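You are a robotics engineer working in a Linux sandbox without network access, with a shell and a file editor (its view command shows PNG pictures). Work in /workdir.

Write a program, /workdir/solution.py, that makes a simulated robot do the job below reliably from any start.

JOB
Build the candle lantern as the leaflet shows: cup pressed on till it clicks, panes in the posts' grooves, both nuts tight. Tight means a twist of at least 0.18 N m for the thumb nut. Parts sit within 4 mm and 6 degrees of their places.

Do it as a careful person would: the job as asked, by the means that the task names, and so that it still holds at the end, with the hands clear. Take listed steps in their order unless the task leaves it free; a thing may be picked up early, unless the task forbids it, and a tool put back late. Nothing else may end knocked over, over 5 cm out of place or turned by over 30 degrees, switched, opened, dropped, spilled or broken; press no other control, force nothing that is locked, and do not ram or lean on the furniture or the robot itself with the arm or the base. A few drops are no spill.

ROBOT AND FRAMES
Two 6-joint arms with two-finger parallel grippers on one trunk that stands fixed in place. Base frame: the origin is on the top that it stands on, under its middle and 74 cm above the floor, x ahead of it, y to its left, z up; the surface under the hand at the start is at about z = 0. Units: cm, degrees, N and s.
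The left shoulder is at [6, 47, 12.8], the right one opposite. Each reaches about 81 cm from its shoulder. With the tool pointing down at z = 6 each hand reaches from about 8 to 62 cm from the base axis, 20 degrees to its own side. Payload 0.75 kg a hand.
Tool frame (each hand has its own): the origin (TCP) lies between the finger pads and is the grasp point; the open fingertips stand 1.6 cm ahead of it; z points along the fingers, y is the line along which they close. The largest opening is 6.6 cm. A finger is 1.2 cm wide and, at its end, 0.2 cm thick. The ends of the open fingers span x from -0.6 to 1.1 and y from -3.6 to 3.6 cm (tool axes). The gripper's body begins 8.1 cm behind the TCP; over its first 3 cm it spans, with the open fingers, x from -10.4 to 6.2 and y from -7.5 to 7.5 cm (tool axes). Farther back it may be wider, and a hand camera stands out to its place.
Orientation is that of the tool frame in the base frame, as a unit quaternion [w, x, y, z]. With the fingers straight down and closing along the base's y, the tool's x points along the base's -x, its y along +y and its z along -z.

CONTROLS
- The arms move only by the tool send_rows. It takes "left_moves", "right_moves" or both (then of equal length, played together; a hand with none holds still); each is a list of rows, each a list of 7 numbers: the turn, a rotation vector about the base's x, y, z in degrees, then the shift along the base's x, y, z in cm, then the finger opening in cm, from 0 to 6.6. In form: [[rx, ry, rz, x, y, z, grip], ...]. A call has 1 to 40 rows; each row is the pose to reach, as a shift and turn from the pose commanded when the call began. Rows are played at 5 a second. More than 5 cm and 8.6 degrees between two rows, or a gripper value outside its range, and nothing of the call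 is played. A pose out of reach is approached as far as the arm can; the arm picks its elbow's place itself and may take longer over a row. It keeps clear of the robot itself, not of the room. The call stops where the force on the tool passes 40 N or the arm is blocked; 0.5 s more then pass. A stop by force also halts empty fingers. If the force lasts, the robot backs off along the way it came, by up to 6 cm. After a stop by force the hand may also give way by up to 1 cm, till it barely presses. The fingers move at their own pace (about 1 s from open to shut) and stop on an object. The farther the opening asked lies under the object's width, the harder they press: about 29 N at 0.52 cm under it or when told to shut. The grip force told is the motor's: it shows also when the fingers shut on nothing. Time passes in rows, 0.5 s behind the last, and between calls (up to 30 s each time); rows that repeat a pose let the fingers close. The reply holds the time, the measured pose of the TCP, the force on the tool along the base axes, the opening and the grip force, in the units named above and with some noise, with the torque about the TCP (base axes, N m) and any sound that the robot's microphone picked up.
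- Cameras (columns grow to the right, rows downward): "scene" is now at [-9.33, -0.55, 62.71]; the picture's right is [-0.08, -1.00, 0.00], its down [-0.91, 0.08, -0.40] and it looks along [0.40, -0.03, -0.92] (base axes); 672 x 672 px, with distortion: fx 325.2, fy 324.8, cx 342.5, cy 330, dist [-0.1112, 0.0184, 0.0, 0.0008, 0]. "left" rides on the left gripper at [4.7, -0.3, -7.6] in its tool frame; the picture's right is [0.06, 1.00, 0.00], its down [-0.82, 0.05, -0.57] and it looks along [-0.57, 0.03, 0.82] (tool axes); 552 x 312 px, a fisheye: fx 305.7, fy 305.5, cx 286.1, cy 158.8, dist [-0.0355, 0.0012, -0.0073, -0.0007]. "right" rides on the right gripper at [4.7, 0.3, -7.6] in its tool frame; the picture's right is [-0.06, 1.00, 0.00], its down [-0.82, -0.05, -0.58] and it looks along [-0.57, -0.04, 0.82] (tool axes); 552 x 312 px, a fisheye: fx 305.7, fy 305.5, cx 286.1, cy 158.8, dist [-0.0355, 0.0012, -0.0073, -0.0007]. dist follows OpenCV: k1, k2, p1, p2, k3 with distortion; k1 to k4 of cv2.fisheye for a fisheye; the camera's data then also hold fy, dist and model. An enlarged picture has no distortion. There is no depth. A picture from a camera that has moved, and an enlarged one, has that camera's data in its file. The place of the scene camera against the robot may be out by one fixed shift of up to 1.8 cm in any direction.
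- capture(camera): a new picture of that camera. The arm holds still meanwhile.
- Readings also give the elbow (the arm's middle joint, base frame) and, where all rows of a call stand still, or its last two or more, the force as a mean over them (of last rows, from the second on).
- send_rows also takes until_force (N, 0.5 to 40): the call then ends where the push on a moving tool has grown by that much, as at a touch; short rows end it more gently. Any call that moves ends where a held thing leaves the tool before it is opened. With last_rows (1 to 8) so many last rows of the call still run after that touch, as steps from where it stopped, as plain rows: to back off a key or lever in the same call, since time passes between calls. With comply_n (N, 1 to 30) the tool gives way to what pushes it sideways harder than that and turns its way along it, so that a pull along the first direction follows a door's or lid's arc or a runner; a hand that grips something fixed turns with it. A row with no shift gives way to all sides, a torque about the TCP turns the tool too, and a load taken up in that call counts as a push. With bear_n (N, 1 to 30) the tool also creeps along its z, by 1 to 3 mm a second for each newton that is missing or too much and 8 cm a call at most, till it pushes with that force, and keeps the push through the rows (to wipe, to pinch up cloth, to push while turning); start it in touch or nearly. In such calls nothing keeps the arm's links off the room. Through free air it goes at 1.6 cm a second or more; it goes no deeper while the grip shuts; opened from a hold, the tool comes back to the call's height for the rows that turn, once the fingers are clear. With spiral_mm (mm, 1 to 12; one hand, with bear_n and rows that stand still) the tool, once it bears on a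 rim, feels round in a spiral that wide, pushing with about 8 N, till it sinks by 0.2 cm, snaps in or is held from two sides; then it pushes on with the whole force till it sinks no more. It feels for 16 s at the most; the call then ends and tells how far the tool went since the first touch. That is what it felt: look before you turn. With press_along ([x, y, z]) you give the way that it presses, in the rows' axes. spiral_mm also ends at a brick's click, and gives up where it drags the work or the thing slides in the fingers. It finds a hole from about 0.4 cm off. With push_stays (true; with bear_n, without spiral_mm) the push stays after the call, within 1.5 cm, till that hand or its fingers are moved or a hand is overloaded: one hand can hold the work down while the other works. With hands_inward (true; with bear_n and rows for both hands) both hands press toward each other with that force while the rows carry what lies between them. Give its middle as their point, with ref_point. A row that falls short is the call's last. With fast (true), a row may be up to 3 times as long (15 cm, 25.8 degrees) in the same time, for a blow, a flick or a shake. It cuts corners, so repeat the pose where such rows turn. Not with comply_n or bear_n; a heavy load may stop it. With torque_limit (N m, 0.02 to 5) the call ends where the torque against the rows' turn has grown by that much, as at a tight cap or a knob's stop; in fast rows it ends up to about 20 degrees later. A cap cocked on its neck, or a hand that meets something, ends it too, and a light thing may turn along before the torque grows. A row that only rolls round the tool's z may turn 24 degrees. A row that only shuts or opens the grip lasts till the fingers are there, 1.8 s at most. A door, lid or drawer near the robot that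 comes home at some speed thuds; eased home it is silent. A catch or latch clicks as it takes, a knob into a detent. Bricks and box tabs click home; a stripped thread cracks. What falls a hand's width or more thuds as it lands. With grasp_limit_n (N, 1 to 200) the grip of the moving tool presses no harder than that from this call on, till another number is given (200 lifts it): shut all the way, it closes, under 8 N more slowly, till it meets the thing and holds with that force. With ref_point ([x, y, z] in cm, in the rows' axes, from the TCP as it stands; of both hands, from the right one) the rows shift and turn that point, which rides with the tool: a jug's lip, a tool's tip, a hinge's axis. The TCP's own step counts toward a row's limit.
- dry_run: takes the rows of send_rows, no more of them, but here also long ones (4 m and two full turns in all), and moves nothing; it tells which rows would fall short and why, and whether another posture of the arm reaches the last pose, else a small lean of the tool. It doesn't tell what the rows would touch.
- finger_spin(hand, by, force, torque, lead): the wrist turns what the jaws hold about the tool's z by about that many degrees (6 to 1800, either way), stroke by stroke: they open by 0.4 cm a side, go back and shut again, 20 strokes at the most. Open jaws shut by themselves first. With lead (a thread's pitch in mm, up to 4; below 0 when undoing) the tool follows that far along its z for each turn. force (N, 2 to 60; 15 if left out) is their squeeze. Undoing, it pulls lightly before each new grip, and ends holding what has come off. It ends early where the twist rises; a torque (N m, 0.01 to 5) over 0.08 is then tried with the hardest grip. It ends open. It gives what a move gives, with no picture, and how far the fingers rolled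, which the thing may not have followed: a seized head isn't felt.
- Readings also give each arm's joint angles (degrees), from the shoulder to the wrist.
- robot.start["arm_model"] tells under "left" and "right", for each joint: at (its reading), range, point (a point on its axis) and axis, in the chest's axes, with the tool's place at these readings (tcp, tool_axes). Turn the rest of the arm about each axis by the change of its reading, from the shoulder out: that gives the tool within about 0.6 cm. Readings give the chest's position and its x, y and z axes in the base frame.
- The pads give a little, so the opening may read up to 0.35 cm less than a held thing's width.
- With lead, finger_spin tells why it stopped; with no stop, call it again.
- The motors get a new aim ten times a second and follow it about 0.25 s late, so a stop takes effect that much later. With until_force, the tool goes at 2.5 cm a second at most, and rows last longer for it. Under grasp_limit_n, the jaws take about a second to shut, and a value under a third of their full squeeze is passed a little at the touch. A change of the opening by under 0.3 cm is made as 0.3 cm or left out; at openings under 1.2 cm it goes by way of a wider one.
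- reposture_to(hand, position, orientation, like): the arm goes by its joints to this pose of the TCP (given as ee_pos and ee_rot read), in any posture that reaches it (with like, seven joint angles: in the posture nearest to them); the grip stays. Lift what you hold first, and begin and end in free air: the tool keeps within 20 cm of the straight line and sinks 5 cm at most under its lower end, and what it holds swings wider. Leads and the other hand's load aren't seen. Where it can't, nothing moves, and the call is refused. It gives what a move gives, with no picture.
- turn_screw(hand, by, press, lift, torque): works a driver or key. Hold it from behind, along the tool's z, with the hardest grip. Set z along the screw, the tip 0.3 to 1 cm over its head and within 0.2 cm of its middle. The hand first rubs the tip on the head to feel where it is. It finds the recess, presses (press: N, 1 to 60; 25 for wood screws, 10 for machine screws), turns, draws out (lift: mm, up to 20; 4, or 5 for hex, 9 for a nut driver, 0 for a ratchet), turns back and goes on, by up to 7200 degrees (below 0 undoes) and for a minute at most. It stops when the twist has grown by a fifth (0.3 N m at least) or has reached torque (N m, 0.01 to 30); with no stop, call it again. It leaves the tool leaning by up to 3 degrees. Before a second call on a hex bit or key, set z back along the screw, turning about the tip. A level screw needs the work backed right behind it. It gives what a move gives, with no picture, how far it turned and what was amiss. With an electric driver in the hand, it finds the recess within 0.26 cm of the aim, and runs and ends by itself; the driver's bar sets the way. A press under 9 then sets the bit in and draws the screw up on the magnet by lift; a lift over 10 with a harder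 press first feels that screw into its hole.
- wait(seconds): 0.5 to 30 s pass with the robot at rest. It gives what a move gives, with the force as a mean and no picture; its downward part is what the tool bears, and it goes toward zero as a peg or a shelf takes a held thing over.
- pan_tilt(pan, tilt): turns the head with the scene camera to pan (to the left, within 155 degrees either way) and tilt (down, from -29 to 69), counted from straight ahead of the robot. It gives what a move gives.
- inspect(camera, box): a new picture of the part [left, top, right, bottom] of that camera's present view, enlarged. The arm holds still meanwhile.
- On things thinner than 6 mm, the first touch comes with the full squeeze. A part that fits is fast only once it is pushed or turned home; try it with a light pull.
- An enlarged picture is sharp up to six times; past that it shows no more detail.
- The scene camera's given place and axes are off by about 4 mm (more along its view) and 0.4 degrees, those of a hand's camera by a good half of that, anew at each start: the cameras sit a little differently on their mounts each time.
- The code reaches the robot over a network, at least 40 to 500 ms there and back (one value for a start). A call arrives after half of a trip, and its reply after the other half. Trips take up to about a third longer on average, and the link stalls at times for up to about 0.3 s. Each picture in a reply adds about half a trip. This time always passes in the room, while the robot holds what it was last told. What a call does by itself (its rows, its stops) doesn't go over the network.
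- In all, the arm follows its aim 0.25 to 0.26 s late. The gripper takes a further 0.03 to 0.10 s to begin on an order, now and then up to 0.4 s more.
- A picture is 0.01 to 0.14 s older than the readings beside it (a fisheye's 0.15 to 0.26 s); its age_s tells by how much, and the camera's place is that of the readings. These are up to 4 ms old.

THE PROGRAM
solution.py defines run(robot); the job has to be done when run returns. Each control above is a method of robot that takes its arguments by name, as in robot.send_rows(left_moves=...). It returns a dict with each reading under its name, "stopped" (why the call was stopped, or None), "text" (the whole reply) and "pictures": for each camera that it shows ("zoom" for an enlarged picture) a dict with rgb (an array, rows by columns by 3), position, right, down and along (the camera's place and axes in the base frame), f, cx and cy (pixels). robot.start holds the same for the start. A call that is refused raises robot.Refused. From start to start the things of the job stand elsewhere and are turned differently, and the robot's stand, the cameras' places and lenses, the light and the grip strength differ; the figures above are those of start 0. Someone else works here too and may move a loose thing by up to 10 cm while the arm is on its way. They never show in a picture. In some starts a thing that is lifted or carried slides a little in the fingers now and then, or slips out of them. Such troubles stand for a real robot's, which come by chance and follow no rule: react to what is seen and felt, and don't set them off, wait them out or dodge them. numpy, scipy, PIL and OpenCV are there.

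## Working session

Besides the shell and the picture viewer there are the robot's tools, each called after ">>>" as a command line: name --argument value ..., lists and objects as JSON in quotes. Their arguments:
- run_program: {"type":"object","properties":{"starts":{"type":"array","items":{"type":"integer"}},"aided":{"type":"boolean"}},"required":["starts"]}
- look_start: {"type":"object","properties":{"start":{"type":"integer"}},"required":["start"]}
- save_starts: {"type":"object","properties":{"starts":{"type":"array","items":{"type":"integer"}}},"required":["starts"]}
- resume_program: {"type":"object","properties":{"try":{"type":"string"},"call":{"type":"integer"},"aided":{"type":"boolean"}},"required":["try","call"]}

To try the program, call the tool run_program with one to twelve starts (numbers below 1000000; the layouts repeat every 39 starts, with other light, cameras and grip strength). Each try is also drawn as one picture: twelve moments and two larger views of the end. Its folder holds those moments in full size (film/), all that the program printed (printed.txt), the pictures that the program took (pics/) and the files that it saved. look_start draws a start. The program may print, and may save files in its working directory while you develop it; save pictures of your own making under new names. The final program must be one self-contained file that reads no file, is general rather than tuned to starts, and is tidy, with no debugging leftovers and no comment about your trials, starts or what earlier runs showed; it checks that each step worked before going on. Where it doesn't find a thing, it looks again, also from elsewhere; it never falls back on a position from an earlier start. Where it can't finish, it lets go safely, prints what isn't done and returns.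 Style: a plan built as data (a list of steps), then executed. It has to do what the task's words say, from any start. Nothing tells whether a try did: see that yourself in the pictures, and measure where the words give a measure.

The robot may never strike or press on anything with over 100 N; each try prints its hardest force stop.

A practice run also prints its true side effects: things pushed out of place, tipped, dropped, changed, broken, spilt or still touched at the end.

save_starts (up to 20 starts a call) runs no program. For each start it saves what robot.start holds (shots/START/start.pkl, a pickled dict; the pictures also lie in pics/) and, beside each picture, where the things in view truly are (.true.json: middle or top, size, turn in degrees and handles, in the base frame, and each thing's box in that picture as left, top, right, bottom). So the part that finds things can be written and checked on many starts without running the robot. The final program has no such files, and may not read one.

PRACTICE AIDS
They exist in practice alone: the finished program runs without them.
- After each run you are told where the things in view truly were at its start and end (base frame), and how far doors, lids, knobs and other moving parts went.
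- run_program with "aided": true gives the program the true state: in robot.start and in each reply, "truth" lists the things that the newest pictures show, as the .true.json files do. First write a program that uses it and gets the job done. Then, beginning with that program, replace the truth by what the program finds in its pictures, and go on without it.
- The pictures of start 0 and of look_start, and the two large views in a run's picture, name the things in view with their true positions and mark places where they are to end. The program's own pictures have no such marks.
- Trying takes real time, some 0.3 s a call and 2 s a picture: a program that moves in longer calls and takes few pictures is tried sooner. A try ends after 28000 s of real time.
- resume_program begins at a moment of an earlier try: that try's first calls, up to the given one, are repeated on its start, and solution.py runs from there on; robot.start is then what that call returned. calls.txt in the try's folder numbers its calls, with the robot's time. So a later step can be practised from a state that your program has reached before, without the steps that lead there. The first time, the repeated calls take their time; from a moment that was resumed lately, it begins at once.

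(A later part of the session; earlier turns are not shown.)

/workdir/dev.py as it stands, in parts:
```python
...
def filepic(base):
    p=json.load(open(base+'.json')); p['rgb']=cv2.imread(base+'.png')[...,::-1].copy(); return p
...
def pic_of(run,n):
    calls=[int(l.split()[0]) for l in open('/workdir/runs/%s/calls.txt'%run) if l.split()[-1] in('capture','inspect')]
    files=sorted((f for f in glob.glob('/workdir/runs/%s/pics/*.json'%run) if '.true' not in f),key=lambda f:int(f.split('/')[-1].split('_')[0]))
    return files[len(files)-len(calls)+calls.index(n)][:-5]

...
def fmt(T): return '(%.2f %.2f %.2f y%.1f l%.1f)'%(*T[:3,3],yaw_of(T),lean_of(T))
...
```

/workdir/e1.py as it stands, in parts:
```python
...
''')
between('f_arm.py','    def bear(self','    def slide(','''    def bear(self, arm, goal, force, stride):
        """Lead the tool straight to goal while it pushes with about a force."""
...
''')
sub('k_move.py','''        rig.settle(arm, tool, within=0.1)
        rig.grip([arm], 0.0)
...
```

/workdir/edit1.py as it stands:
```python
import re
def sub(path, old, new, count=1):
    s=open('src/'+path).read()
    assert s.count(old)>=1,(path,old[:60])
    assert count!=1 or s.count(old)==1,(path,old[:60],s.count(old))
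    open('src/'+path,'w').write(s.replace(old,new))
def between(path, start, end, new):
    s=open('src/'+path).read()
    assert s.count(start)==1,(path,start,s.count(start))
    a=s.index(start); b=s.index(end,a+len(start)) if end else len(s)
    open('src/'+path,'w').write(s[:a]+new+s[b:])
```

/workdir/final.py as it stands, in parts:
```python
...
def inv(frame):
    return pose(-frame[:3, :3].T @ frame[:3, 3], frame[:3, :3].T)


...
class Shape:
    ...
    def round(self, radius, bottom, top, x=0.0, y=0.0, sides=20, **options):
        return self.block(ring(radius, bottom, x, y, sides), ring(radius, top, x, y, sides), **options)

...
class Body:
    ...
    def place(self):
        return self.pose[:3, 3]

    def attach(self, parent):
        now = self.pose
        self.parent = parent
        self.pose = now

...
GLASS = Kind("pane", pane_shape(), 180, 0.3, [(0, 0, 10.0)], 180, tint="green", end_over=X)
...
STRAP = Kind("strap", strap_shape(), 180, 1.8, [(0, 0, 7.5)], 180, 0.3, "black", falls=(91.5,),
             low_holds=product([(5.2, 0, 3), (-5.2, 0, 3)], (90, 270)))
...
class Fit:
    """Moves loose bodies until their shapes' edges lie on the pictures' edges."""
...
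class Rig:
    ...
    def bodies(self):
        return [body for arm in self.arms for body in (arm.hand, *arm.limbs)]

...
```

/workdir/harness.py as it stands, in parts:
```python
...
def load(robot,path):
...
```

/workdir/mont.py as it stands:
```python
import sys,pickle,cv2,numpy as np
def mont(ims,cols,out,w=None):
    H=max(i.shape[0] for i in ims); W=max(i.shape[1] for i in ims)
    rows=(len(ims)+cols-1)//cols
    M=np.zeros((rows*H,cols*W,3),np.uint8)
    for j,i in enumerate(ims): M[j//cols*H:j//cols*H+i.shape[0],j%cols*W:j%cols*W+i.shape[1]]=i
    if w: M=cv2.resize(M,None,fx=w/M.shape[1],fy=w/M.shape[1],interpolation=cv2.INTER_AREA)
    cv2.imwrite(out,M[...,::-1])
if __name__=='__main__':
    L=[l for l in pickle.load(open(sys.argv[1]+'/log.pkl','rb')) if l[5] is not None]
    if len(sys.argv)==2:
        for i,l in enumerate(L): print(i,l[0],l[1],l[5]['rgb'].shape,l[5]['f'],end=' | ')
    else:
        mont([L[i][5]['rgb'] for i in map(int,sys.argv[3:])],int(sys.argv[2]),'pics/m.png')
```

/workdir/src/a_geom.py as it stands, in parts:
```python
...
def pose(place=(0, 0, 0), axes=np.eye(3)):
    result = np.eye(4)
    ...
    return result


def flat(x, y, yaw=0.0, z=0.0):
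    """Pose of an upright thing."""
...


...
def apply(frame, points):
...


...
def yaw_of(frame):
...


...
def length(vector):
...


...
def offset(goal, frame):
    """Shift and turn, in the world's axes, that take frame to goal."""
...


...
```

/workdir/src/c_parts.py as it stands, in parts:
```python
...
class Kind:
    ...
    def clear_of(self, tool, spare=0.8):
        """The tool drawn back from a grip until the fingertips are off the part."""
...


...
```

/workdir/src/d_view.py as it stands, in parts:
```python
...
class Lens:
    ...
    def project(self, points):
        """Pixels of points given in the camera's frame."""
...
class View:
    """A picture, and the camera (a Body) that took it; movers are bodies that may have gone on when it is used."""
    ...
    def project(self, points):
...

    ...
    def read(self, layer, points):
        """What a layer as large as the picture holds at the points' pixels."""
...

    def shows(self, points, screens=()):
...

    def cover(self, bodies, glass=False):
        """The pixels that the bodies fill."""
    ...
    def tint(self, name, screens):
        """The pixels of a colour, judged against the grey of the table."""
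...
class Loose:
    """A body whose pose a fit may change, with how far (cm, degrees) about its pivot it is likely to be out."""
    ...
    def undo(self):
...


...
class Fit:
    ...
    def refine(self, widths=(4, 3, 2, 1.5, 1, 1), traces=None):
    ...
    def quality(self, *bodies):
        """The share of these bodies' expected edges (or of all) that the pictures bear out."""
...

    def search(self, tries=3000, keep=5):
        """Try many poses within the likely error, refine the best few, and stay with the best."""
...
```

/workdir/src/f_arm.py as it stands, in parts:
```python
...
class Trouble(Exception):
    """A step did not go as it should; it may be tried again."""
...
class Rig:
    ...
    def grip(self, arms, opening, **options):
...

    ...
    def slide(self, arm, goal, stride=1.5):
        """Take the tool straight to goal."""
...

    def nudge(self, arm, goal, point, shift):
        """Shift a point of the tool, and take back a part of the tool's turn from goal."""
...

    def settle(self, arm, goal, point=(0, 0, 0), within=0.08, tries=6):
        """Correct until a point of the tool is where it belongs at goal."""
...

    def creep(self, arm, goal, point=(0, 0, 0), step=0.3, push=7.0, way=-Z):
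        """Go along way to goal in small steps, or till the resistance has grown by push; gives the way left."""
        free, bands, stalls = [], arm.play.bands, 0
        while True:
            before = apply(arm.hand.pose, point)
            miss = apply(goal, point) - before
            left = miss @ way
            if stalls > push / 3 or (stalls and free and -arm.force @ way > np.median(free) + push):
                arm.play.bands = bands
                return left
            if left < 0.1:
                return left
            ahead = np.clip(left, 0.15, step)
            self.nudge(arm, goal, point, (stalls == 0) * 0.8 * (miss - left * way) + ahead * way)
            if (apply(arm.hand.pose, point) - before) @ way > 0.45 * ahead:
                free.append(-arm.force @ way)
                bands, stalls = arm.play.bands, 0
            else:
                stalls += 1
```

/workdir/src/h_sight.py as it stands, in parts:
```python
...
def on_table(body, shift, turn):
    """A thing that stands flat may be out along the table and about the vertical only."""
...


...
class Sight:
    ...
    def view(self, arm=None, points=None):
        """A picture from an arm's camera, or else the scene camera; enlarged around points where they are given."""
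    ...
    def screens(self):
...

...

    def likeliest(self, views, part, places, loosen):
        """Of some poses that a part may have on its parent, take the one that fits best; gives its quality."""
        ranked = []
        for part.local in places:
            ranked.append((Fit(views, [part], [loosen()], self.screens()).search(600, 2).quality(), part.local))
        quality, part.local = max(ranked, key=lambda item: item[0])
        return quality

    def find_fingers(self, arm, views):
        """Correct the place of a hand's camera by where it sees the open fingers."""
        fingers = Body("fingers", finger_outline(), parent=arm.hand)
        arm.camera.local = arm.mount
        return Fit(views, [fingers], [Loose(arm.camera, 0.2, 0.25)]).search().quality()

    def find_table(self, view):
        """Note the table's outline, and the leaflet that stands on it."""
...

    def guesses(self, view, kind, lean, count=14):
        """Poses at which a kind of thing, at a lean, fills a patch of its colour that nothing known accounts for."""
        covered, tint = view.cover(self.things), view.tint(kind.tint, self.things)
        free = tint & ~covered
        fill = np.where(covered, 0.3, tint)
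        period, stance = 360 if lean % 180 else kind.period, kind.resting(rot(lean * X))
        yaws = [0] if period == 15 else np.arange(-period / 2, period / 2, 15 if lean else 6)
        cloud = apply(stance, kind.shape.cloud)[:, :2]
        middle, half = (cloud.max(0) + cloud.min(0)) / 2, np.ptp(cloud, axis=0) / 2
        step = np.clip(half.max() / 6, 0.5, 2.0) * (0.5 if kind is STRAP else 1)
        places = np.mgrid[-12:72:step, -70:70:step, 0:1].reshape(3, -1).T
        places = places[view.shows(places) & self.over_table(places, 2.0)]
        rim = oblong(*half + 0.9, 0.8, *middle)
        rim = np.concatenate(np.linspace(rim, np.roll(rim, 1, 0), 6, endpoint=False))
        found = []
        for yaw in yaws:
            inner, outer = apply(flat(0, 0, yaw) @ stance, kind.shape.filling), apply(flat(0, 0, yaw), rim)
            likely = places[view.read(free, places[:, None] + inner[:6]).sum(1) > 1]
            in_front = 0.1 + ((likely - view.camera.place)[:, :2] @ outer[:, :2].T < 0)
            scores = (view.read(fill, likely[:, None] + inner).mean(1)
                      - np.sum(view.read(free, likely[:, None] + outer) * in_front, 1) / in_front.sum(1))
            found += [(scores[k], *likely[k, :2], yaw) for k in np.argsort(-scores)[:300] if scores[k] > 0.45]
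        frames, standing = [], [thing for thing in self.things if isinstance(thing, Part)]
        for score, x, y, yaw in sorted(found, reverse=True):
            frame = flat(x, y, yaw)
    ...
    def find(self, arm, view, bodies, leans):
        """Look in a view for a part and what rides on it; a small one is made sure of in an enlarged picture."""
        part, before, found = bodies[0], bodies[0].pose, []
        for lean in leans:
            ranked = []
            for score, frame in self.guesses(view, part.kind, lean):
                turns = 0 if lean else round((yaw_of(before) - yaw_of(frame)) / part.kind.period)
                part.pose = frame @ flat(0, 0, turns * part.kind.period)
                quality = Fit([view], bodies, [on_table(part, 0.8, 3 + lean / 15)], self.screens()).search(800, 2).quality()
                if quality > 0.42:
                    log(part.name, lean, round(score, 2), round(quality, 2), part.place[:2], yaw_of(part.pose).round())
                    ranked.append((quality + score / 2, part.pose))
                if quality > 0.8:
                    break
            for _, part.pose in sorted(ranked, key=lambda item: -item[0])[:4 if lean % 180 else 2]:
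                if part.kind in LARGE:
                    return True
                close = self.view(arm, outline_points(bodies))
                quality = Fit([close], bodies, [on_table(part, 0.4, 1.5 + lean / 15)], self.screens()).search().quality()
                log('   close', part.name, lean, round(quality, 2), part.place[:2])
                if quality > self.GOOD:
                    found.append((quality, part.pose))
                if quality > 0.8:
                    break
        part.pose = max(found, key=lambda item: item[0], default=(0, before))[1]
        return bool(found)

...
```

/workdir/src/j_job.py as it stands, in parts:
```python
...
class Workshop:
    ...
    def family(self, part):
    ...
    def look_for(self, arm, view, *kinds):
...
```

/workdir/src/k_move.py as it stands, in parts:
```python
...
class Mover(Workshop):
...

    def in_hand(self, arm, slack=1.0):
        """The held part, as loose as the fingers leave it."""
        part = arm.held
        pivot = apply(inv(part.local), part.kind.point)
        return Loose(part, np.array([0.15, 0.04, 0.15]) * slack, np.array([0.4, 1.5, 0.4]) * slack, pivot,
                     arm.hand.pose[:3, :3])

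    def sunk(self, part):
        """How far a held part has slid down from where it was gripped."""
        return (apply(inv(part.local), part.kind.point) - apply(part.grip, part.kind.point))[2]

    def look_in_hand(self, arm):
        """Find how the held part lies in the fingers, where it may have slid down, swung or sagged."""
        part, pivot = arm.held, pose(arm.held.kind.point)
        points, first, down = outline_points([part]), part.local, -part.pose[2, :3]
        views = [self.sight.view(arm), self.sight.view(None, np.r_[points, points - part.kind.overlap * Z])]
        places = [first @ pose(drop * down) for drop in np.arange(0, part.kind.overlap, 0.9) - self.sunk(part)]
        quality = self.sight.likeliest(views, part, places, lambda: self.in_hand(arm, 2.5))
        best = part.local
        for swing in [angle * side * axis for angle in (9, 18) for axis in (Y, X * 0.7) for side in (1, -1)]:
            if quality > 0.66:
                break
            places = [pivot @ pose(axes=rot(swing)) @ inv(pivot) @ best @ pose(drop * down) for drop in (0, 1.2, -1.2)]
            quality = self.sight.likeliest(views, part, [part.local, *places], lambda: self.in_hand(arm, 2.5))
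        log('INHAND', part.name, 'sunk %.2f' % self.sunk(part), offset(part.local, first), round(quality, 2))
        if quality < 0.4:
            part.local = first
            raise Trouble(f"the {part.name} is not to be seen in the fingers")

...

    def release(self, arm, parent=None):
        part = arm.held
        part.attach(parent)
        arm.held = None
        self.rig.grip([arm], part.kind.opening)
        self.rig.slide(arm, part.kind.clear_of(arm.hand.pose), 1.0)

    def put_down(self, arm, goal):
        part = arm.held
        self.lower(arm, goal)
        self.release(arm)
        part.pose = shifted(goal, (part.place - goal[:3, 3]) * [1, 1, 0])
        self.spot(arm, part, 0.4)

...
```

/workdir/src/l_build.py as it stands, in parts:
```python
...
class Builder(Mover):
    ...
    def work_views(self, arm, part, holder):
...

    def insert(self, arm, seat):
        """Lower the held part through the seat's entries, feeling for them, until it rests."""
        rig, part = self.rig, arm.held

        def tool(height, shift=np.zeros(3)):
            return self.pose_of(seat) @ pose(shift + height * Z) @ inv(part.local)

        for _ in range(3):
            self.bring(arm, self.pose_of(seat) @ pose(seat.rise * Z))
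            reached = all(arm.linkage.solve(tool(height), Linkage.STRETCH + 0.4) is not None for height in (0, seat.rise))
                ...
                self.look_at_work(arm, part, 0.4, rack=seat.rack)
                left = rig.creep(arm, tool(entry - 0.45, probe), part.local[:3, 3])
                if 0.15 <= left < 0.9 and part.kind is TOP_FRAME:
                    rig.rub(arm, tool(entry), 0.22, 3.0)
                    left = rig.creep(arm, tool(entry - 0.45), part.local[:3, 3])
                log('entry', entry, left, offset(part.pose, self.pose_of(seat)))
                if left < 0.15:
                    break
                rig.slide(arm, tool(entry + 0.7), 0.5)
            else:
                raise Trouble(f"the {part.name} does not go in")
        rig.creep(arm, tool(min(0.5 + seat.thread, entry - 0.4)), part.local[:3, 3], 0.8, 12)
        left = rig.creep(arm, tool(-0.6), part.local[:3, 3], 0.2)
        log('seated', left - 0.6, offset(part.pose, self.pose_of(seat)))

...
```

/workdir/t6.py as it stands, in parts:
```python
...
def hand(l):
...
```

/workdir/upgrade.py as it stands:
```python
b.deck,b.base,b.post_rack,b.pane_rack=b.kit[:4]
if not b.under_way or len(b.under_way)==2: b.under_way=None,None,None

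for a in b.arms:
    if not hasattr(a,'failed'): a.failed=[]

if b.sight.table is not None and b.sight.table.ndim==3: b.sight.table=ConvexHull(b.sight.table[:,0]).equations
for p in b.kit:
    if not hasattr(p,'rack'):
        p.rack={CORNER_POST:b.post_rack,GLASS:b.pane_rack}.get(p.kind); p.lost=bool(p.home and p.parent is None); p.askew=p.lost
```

View /workdir/o.jpg

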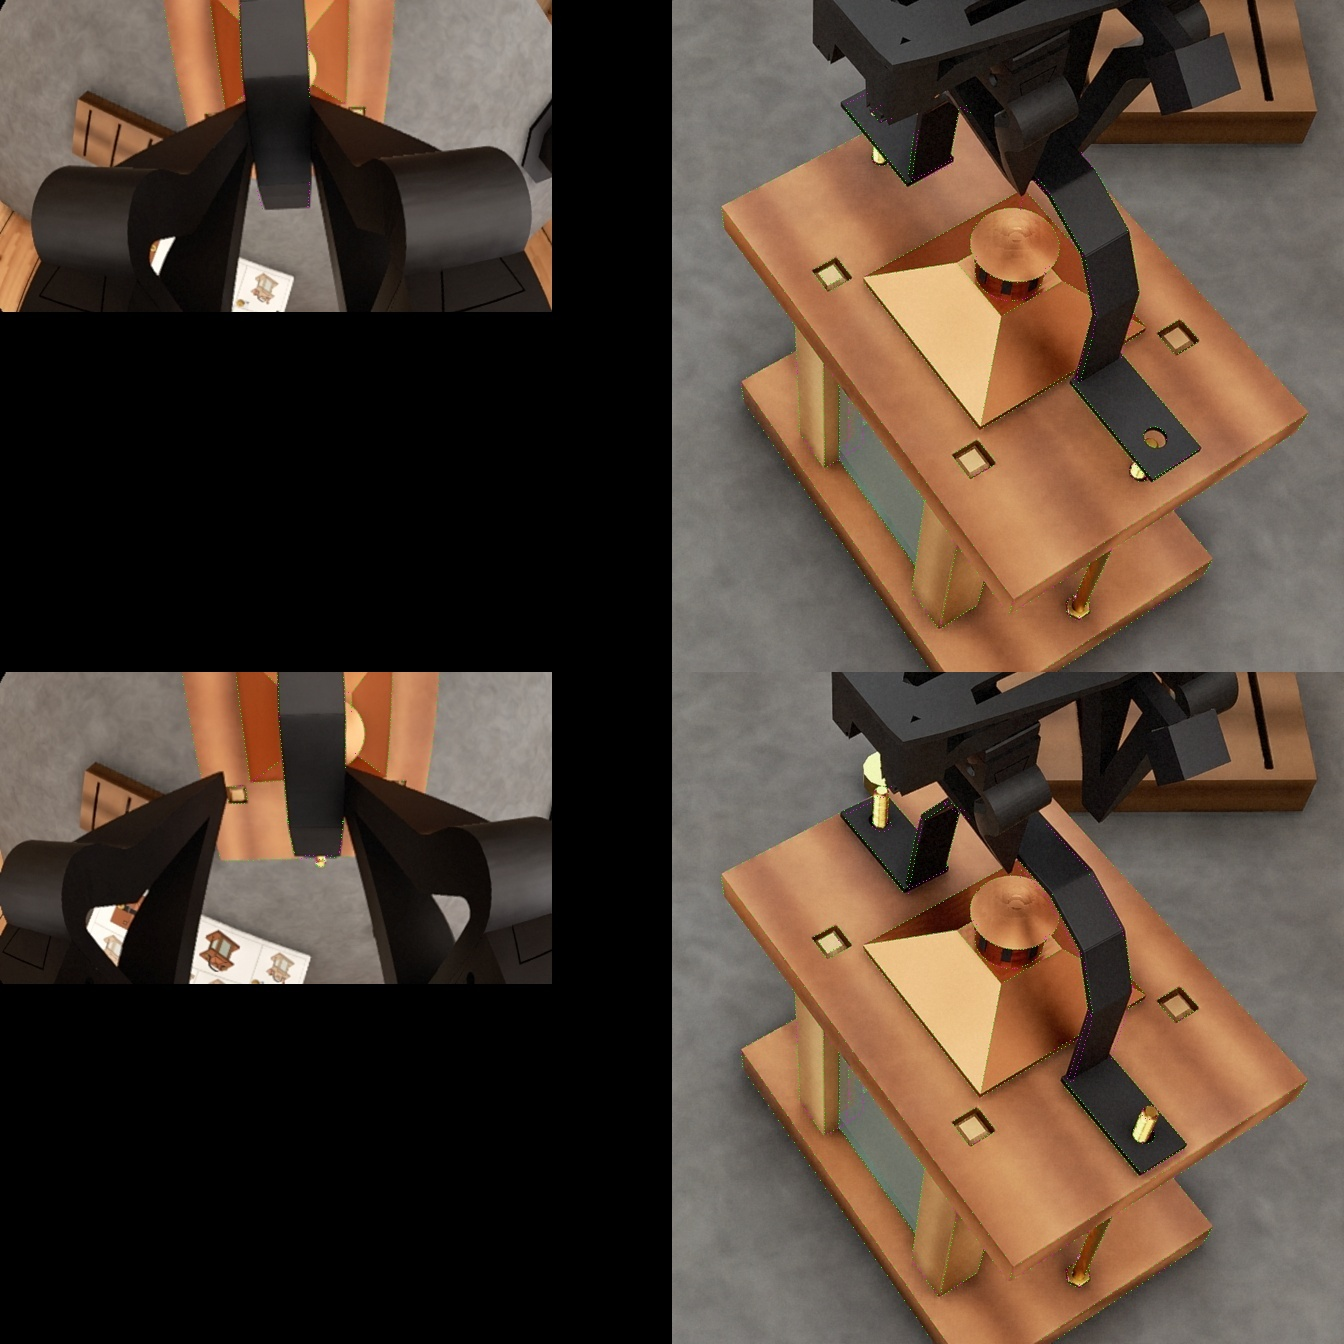

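```bash
cd /workdir && cat > e2.py <<'EOF'
from edit1 import *
between('f_arm.py','        free, bands, stalls = [], arm.play.bands, 0\n',None,'''        free, bands, stalls, touched = [], arm.play.bands, 0, False
        while True:
            before = apply(arm.hand.pose, point)
            miss = apply(goal, point) - before
            left = miss @ way
            if left < 0.1 or stalls > push / 3 or (touched and free and -arm.force @ way > np.median(free) + push):
                arm.play.bands = bands
                return left
            ahead = np.clip(left, 0.15, step)
            self.nudge(arm, goal, point, (stalls == 0) * 0.8 * (miss - left * way) + ahead * way)
            stalls = 0 if (apply(arm.hand.pose, point) - before) @ way > 0.45 * ahead else stalls + 1
            touched = bool(stalls or (touched and free and -arm.force @ way > np.median(free) + 3))
            if not touched:
                free.append(-arm.force @ way)
                bands = arm.play.bands
''')
between('k_move.py','    def in_hand(self','    def sunk(','''    def in_hand(self, arm, slack=1.0):
        """The held part, as loose as the fingers leave it; their pads keep a pane flat."""
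        part = arm.held
        pivot, across = apply(inv(part.local), part.kind.point), min(slack, 0.6) if part.kind is GLASS else slack
        return Loose(part, (0.15 * slack, 0.04 * across, 0.15 * slack), (0.4 * across, 1.5 * slack, 0.4 * across), pivot,
                     arm.hand.pose[:3, :3])

''')
between('k_move.py','    def release(self','    def put_down(','''    def release(self, arm, parent=None):
        """Open the fingers, and draw them back off the part."""
        part, tool, spare = arm.held, arm.hand.pose, 0.8 + max(0, -self.sunk(arm.held))
        part.attach(parent)
        arm.held = None
        self.rig.grip([arm], part.kind.opening)
        self.rig.settle(arm, tool, within=0.3)
        self.rig.slide(arm, part.kind.clear_of(tool, spare), 1.0)

''')
sub('l_build.py','''                rig.slide(arm, tool(entry + 0.7), 0.5)
            else:
                raise Trouble(f"the {part.name} does not go in")
''','''                rig.slide(arm, tool(entry + 1.0), 0.5)
            else:
                raise Trouble(f"the {part.name} does not go in")
        if part.kind in (GLASS, STRAP) and self.swung(arm, seat) > 0.45:
            raise Trouble(f"a corner of the {part.name} has caught")
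''')
sub('l_build.py','''    def insert(self, arm, seat):
''','''    def swung(self, arm, seat):
        """How far any corner of the held part has moved in the fingers since it was last seen."""
        part, loose = arm.held, self.in_hand(arm, 2.5)
        fit = Fit(self.work_views(arm, part, seat.rack or self.base), [part], [loose], self.sight.screens()).search()
        way = length(apply(part.local, part.shape.cloud) - apply(loose.first, part.shape.cloud)).max()
        log('swung', round(way, 2), round(fit.quality(), 2), offset(part.local, loose.first))
        loose.undo()
        return way if fit.quality() > 0.4 else np.inf

    def insert(self, arm, seat):
''')
EOF
python3 e2.py; python3 build.py; grep -n "pane rack\|post rack\| base 0\| frame 0" runs/063_start148/log.txt | head -12 | cut -c1-160; grep -n "PRINT" runs/063_start148/log.txt | head -5 | cut -c1-160; cat t42.py | head -30; ls shots | wc -l
```

```text
2971 lines; long: []
3:[6 7s] frame 0 0.95 0.57 [36.92 -1.31] 16.0
4:[6 7s] frame 0 0.89 0.92 [17.38 30.27] 8.0
5:[6 7s] base 0 0.97 0.83 [36.6  -1.27] 16.0
6:[6 7s] post rack 0 0.81 0.71 [44.21 21.88] 1.0
7:[6 7s] post rack 0 0.71 0.56 [44.33 16.29] 2.0
8:[6 7s] post rack 0 0.71 0.72 [44.25 21.9 ] 1.0
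9:[6 7s] post rack 0 0.7 0.57 [44.24 16.26] 1.0
10:[6 7s] post rack 0 0.65 0.69 [44.29 21.92] 1.0
11:[9 7s] pane rack 0 0.66 0.48 [ 41.45 -37.51] 0.0
36:[20 32s] look l OK base 0.88/218 | hand [ 1.13 -0.7   0.4   0.38 -2.87 -1.78] | base [-0.  0. -0. -0.  0.  0.] 0.2s
37:[22 37s] look l OK base 0.89/244 | hand [-0.29  0.07  0.   -0.15  0.04  0.22] | base [ 0.01 -0.   -0.    0.    0.   -0.01] 0.2s
38:[24 44s] look l OK base 0.88/247 | hand [ 0.02 -0.09 -0.15  0.03 -0.09  0.07] | base [-0.    0.01  0.   -0.    0.    0.01] 0.2s
161:[311 648s] PRINT slide pane 1 in: the pane is not where it was
172:[317 660s] PRINT slide pane 1 in: the pane is not where it was
183:[323 673s] PRINT slide pane 1 in: the pane is not where it was
194:[329 685s] PRINT slide pane 1 in: the pane is not where it was
205:[335 697s] PRINT slide pane 1 in: the pane is not where it was
from x1 import *
def first_scene(run):
    fs=sorted(glob.glob('runs/%s/pics/00[1-9]_scene.json'%run)); return fs[min(1,len(fs)-1)][:-5]
def show(run):
    b,plan,k=load(None,'063_start140/state_5.pkl')
    p=filepic(first_scene(run)); b.sight.head.pose=camera_pose(p); v=View(p,b.sight.head,b.rig.bodies())
    b.sight.find_table(v)
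    t=v.tint('grey',b.things); im=v.rgb.copy()
    floor=v.on_level(np.argwhere(np.ones_like(t))[:, ::-1], 0).reshape(*t.shape,3)
    ot=b.sight.over_table(floor).astype(np.uint8); im[cv2.morphologyEx(ot,cv2.MORPH_GRADIENT,np.ones((4,4)))>0]=(255,0,0)
    for t in b.things:
        if t.name=='leaflet':
            cv2.polylines(im,[np.rint(v.project(apply(t.pose,LEAFLET))).astype(np.int32)],True,(0,0,255),3); print(run,fmt(t.pose),end='; ')
    return cv2.resize(im[:540],None,fx=0.4,fy=0.4,interpolation=cv2.INTER_AREA)
mont([show(os.path.basename(r)) for r in sys.argv[1:]],6,'o.jpg')
39
```

```bash
cd /workdir && cat > t48.py <<'EOF'
import harness as H, dev, builtins
from dev import *
P=builtins.print
def first_scene(run):
    return pic_of(run,6)
def setup(run):
    b,plan,k=H.load(None,'%s/state_5.pkl'%run)
    p=filepic(first_scene(run)); v=View(p,b.sight.head,b.rig.bodies()); b.sight.find_table(v)
    return b,v
if __name__=='__main__':
    b,v=setup('063_start148')
    b.look_for(None,v,TOP_FRAME,BASE,POST_RACK)
    for s,f in b.sight.guesses(v,PANE_RACK,0,30): P(round(s,2),fmt(f))
    t=v.tint('glassy',b.things); im=v.rgb.copy(); im2=im.copy(); im2[t]=(255,0,255)
    x,y=v.project(np.array([41,-35,5.])).astype(int)
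    mont([cv2.resize(i[y-90:y+90,x-110:x+110],None,fx=3,fy=3) for i in (im,im2)],2,'o.jpg')
    P([t for t in json.loads(open('runs/063_start148/truth.txt').readline())[1] if 'pane' in t[0]])
EOF
python3 t48.py 2>&1 | tail -22 | cut -c1-400
```

```text
0.65 (41.33 -23.33 0.00 y6.0 l0.0)
0.64 (44.67 -35.00 0.00 y-66.0 l0.0)
0.63 (41.33 -21.67 0.00 y-36.0 l0.0)
0.63 (43.00 -33.33 0.00 y-90.0 l0.0)
0.61 (41.33 -35.00 0.00 y-66.0 l0.0)
0.61 (38.00 -21.67 0.00 y-24.0 l0.0)
0.61 (39.67 -20.00 0.00 y-36.0 l0.0)
0.61 (38.00 -21.67 0.00 y-54.0 l0.0)
0.6 (44.67 -43.33 0.00 y72.0 l0.0)
0.6 (41.33 -30.00 0.00 y-72.0 l0.0)
0.59 (38.00 -25.00 0.00 y-42.0 l0.0)
0.59 (41.33 -25.00 0.00 y-48.0 l0.0)
0.58 (43.00 -36.67 0.00 y-48.0 l0.0)
0.57 (43.00 -40.00 0.00 y-84.0 l0.0)
0.57 (41.33 -25.00 0.00 y-30.0 l0.0)
0.57 (44.67 -38.33 0.00 y72.0 l0.0)
0.56 (36.33 -20.00 0.00 y-84.0 l0.0)
0.56 (43.00 -36.67 0.00 y-90.0 l0.0)
0.56 (39.67 -20.00 0.00 y-6.0 l0.0)
0.56 (39.67 -26.67 0.00 y-12.0 l0.0)
0.55 (41.33 -18.33 0.00 y-18.0 l0.0)
[['glass pane', [40.5, -24.4, 7.0], 0.0, 1, [0.5, 13.4]], ['glass pane', [40.5, -29.4, 7.0], 0.0, 1, [0.5, 13.4]], ['glass pane', [40.5, -34.6, 7.0], 0.0, 1, [0.5, 13.4]], ['glass pane', [40.5, -39.4, 7.0], 0.0, 1, [0.5, 13.4]]]
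```

View /workdir/o.jpg

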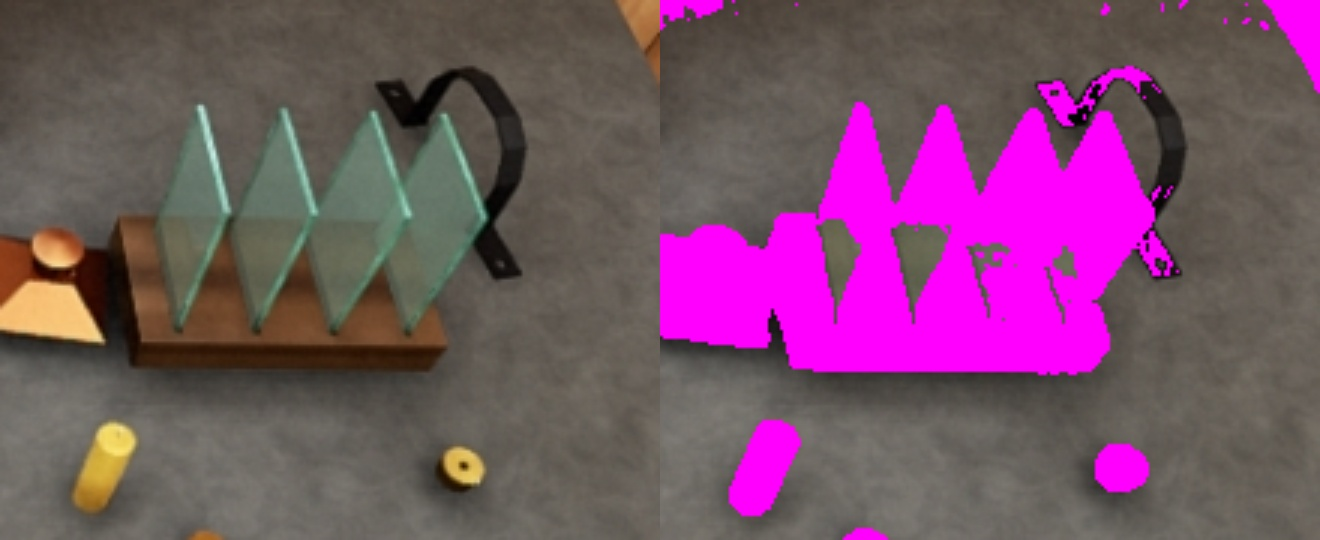

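```bash
cd /workdir && cat > e2.py <<'EOF'
from edit1 import *
sub('h_sight.py','''    def guesses(self, view, kind, lean, count=14):
        """Poses at which a kind of thing, at a lean, fills a patch of its colour that nothing known accounts for."""
        covered, tint = view.cover(self.things), view.tint(kind.tint, self.things)
''','''    def guesses(self, view, bodies, lean, count=14):
        """Poses at which a part, at a lean and with its load, fills a patch of its colour that is not accounted for."""
        kind, stock = bodies[0].kind, [body for body in bodies[1:] if body.rack]
        filling = np.vstack([kind.shape.filling, *[apply(body.local, body.shape.filling[:16]) for body in stock]])
        covered, tint = view.cover(self.things), view.tint(kind.tint, self.things)
''')
sub('h_sight.py','apply(flat(0, 0, yaw) @ stance, kind.shape.filling)','apply(flat(0, 0, yaw) @ stance, filling)')
between('h_sight.py','''        for lean in leans:
            ranked = []
''','''                if part.kind in LARGE:''','''        for lean in leans:
            ranked, guesses = [], self.guesses(view, bodies, lean)
            for score, frame in guesses:
                turns = 0 if lean else round((yaw_of(before) - yaw_of(frame)) / part.kind.period)
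                part.pose = frame @ flat(0, 0, turns * part.kind.period)
                quality = Fit([view], bodies, [on_table(part, 0.8, 3 + lean / 15)], self.screens()).search(800, 2).quality()
                if quality > 0.42:
                    log(part.name, lean, round(score, 2), round(quality, 2), part.place[:2], yaw_of(part.pose).round())
                    ranked.append((quality + score / 2, part.pose))
                if quality > 0.8:
                    break
            for _, part.pose in sorted(ranked, key=lambda item: -item[0])[:4 if lean % 180 else 2]:
                if part.kind.stock:
                    pitch = part.kind.stock[1][1][:3, 3] - part.kind.stock[0][1][:3, 3]
                    places = [part.pose @ pose(slots * pitch) for slots in (0, -1, 1, -2, 2)]
                    self.likeliest([view], bodies, places, lambda: on_table(part, 0.4, 1.5))
''')
between('h_sight.py','    def likeliest(','    def find_fingers(','''    def likeliest(self, views, bodies, places, loosen):
        """Of some poses that the first body may have on its parent, take the one that fits best; gives its quality."""
        part, ranked = bodies[0], []
        for part.local in places:
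            ranked.append((Fit(views, bodies, [loosen()], self.screens()).search(600, 2).quality(), part.local))
        quality, part.local = max(ranked, key=lambda item: item[0])
        return quality

''')
sub('h_sight.py','''            ranked, guesses = [], self.guesses(view, bodies, lean)
            for score, frame in guesses:
''','''            ranked = []
            for score, frame in self.guesses(view, bodies, lean):
''')
EOF
python3 e2.py; grep -n "likeliest(\|guesses(" src/*.py | cut -c1-170; sed -i 's/likeliest(views, part,/likeliest(views, [part],/' src/*.py;  grep -n "likeliest(" src/*.py | cut -c1-170
cat > t49.py <<'EOF'
from t48 import *
dev.log=lambda *a:None; cv2.setNumThreads(1)
seen=set(); runs=[]
for r in sorted(glob.glob('runs/06[123]_*'))[::-1]:
    r=os.path.basename(r) if 0 else r.split('/')[-1]
    if r[4:] not in seen and glob.glob('runs/%s/state_5.pkl'%r) and glob.glob('runs/%s/truth.txt'%r): seen.add(r[4:]); runs.append(r)
for r in runs[int(sys.argv[1])::2]:
    b,v=setup(r); t0=time.time(); b.look_for(None,v,*LARGE)
    T=json.loads(open('runs/%s/truth.txt'%r).readline())[1]; out=[]
    for p,name in zip(b.kit[:4],('top frame','lantern base','corner post','glass pane')):
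        c=np.mean([t[1] for t in T if t[0]==name],0)
        q=Fit([v],b.family(p),[on_table(p,0.01,0.01)],b.sight.screens()).refine((1,)).quality() if p in b.things else 0
        out.append('%s %.2f'%((p.place-c)[:2].round(1),q))
    P(r,*out,'%.1fs'%(time.time()-t0),flush=True)
EOF
(python3 t49.py 0 > o1.txt 2>&1 & python3 t49.py 1 > o2.txt 2>&1; wait); cat o1.txt o2.txt
```

```text
src/h_sight.py:68:    def likeliest(self, views, bodies, places, loosen):
src/h_sight.py:98:    def guesses(self, view, bodies, lean, count=14):
src/h_sight.py:140:            for score, frame in self.guesses(view, bodies, lean):
src/h_sight.py:153:                    self.likeliest([view], bodies, places, lambda: on_table(part, 0.4, 1.5))
src/i_hunt.py:102:            self.sight.likeliest(self.views, part, rolls, lambda: anyhow(part, 0.3, 4))
src/k_move.py:147:        quality = self.sight.likeliest(views, part, places, lambda: self.in_hand(arm, 2.5))
src/k_move.py:153:            quality = self.sight.likeliest(views, part, [part.local, *places], lambda: self.in_hand(arm, 2.5))
src/l_build.py:302:                self.sight.likeliest(views, part, places, lambda: Loose(part, 0.15, 1.5))
src/h_sight.py:68:    def likeliest(self, views, bodies, places, loosen):
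src/h_sight.py:153:                    self.likeliest([view], bodies, places, lambda: on_table(part, 0.4, 1.5))
src/i_hunt.py:102:            self.sight.likeliest(self.views, part, rolls, lambda: anyhow(part, 0.3, 4))
src/k_move.py:147:        quality = self.sight.likeliest(views, [part], places, lambda: self.in_hand(arm, 2.5))
src/k_move.py:153:            quality = self.sight.likeliest(views, [part], [part.local, *places], lambda: self.in_hand(arm, 2.5))
src/l_build.py:302:                self.sight.likeliest(views, [part], places, lambda: Loose(part, 0.15, 1.5))
063_start151 [-0.2  0.3] 0.92 [-0.1  0.1] 0.85 [0.  0.5] 0.71 [ 0.1 -0.4] 0.67 4.8s
063_start149 [-0.   0.1] 0.88 [ 0.1 -0.1] 0.80 [0.4 0.2] 0.67 [ 0.1 -0.6] 0.66 5.7s
063_start147 [0.2 1.1] 0.95 [0.5 0.8] 0.82 [0.6 1.2] 0.77 [0.8 0.3] 0.63 4.6s
063_start145 [-1.1  0.1] 0.96 [-1.1  0. ] 0.87 [-1.2  0.1] 0.75 [-0.9 -0.2] 0.65 4.4s
063_start143 [0.9 1.8] 0.76 [1.  0.7] 0.64 [1.4 1.7] 0.63 [ 1.3 -0. ] 0.56 6.6s
063_start141 [1.7 0.2] 0.96 [1.8 0.2] 0.88 [1.8 0.3] 0.74 [ 2.  -0.2] 0.63 4.9s
062_start132 [0.2 0.9] 0.77 [0.8 0.9] 0.68 [0.9 1.3] 0.66 [ 0.8 -0.1] 0.61 5.8s
062_start123 [0.2 0.4] 0.80 [0.5 0. ] 0.75 [0.7 0.6] 0.64 [ 0.7 -0.5] 0.57 5.7s
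062_start109 [ 0.8 -0.6] 0.92 [ 0.9 -1.1] 0.86 [ 0.9 -0.9] 0.73 [ 0.8 -1.6] 0.66 4.5s
062_start107 [-0.8 -0.6] 0.96 [-0.6 -0.6] 0.88 [-0.8 -0.6] 0.73 [-0.4 -0.8] 0.67 4.9s
062_start105 [-0.7 -0.2] 0.95 [-0.7 -0.4] 0.83 [-0.6 -0.2] 0.72 [-0.7 -0.9] 0.68 4.3s
062_start102 [0.1 0.4] 0.95 [0.  0.2] 0.86 [0.2 0.4] 0.75 [ 0.  -0.1] 0.65 4.6s
063_start150 [-0.5  0. ] 0.86 [-0.8  0.2] 0.81 [-1.1 -0.2] 0.76 [-0.9  0.4] 0.70 4.8s
063_start148 [ 1.5 -0.1] 0.92 [ 1.7 -0.4] 0.83 [ 1.7 -0.1] 0.71 [-40.5  32. ] 0.00 5.2s
063_start146 [ 1.4 -0.1] 0.95 [ 1.4 -0.1] 0.84 [1.5 0. ] 0.73 [ 1.5 -0.4] 0.66 4.7s
063_start144 [-0.  -1.3] 0.94 [ 0.1 -1.2] 0.85 [-0.2 -1.3] 0.73 [ 0.3 -1.4] 0.65 4.6s
063_start142 [-0.1  0.2] 0.95 [-0.1  0.1] 0.88 [-0.2  0.1] 0.71 [ 0.1 -0.1] 0.65 5.4s
063_start140 [0.3 0.9] 0.94 [0.2 0.6] 0.90 [0.3 0.7] 0.74 [0.2 0.4] 0.67 4.8s
062_start127 [ 0.6 -0.6] 0.97 [ 0.7 -0.8] 0.87 [ 0.9 -0.5] 0.79 [ 1.2 -1.3] 0.62 4.8s
062_start113 [0.6 0.9] 0.96 [1.  0.9] 0.83 [0.9 1.2] 0.72 [1.  0.5] 0.66 5.6s
062_start108 [-0.4 -0.1] 0.85 [-0.2 -0.5] 0.81 [-0.  -0.1] 0.70 [-0.  -1.1] 0.59 5.3s
062_start106 [-0.2 -0.8] 0.95 [-0.2 -0.5] 0.88 [-0.4 -0.8] 0.72 [-0.1 -0.5] 0.65 4.7s
062_start103 [-0.   0.5] 0.83 [0.3 0.2] 0.77 [0.5 0.7] 0.62 [ 0.4 -0.4] 0.59 5.5s
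062_start101 [0.  1.2] 0.94 [-0.  1.] 0.89 [0.  1.2] 0.71 [0.  0.7] 0.65 5.0s
```

```bash
cd /workdir && sed -i 's/likeliest(self.views, part, rolls/likeliest(self.views, [part], rolls/' src/i_hunt.py; cat > t50.py <<'EOF'
from t48 import *
dev.log=lambda *a:None
ims=[]
for r,site in (('063_start148',(42.2,-32.4)),('063_start143',None),('062_start108',None)):
    b,v=setup(r); b.look_for(None,v,TOP_FRAME,BASE,POST_RACK); bodies=b.family(b.pane_rack)
    P([(round(s,2),fmt(f)[:22]) for s,f in b.sight.guesses(v,bodies,0,8)])
    if not site: b.look_for(None,v,PANE_RACK); site=b.pane_rack.place[:2]
    table = np.mgrid[4:56:1.5, -42:43:1.5, 0:1].reshape(3, -1).T; table = table[v.shows(table, b.things)]
    light = cv2.GaussianBlur(v.rgb.astype(np.float32), (0, 0), 0.7) / (np.median(v.read(v.rgb, table),0)+1) + 0.05
    x,y=v.project(np.array([*site,5.])).astype(int)
    for t in (None,light[...,1]>1.07*light[...,0],(light.max(2)>1.1*light.min(2))&(light.mean(2)>0.45)):
        im=v.rgb.copy()
        if t is not None: im[t]=(255,0,255)
        ims.append(cv2.resize(im[y-80:y+80,x-110:x+110],None,fx=2,fy=2))
mont(ims,3,'o.jpg')
EOF
python3 t50.py
```

```text
[(np.float64(0.75), '(39.67 -23.33 0.00 y-3'), (np.float64(0.7), '(39.67 -23.33 0.00 y-1'), (np.float64(0.65), '(38.00 -21.67 0.00 y-2'), (np.float64(0.64), '(39.67 -21.67 0.00 y-4'), (np.float64(0.63), '(41.33 -23.33 0.00 y6.'), (np.float64(0.63), '(44.67 -38.33 0.00 y-9'), (np.float64(0.62), '(41.33 -21.67 0.00 y-1'), (np.float64(0.62), '(71.33 -21.67 0.00 y30')]
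[(np.float64(0.85), '(44.67 -16.67 0.00 y0.'), (np.float64(0.73), '(43.00 -15.00 0.00 y0.'), (np.float64(0.72), '(43.00 -16.67 0.00 y18'), (np.float64(0.68), '(46.33 -15.00 0.00 y0.'), (np.float64(0.65), '(41.33 -15.00 0.00 y18'), (np.float64(0.65), '(34.67 -20.00 0.00 y-7'), (np.float64(0.64), '(43.00 -15.00 0.00 y36'), (np.float64(0.64), '(38.00 -21.67 0.00 y-9')]
[(np.float64(0.75), '(43.00 -26.67 0.00 y-1'), (np.float64(0.72), '(43.00 -26.67 0.00 y6.'), (np.float64(0.71), '(43.00 -25.00 0.00 y-3'), (np.float64(0.68), '(41.33 -25.00 0.00 y0.'), (np.float64(0.68), '(41.33 -26.67 0.00 y-3'), (np.float64(0.66), '(44.67 -25.00 0.00 y-6'), (np.float64(0.65), '(44.67 -26.67 0.00 y30'), (np.float64(0.65), '(43.00 -23.33 0.00 y-7')]
```

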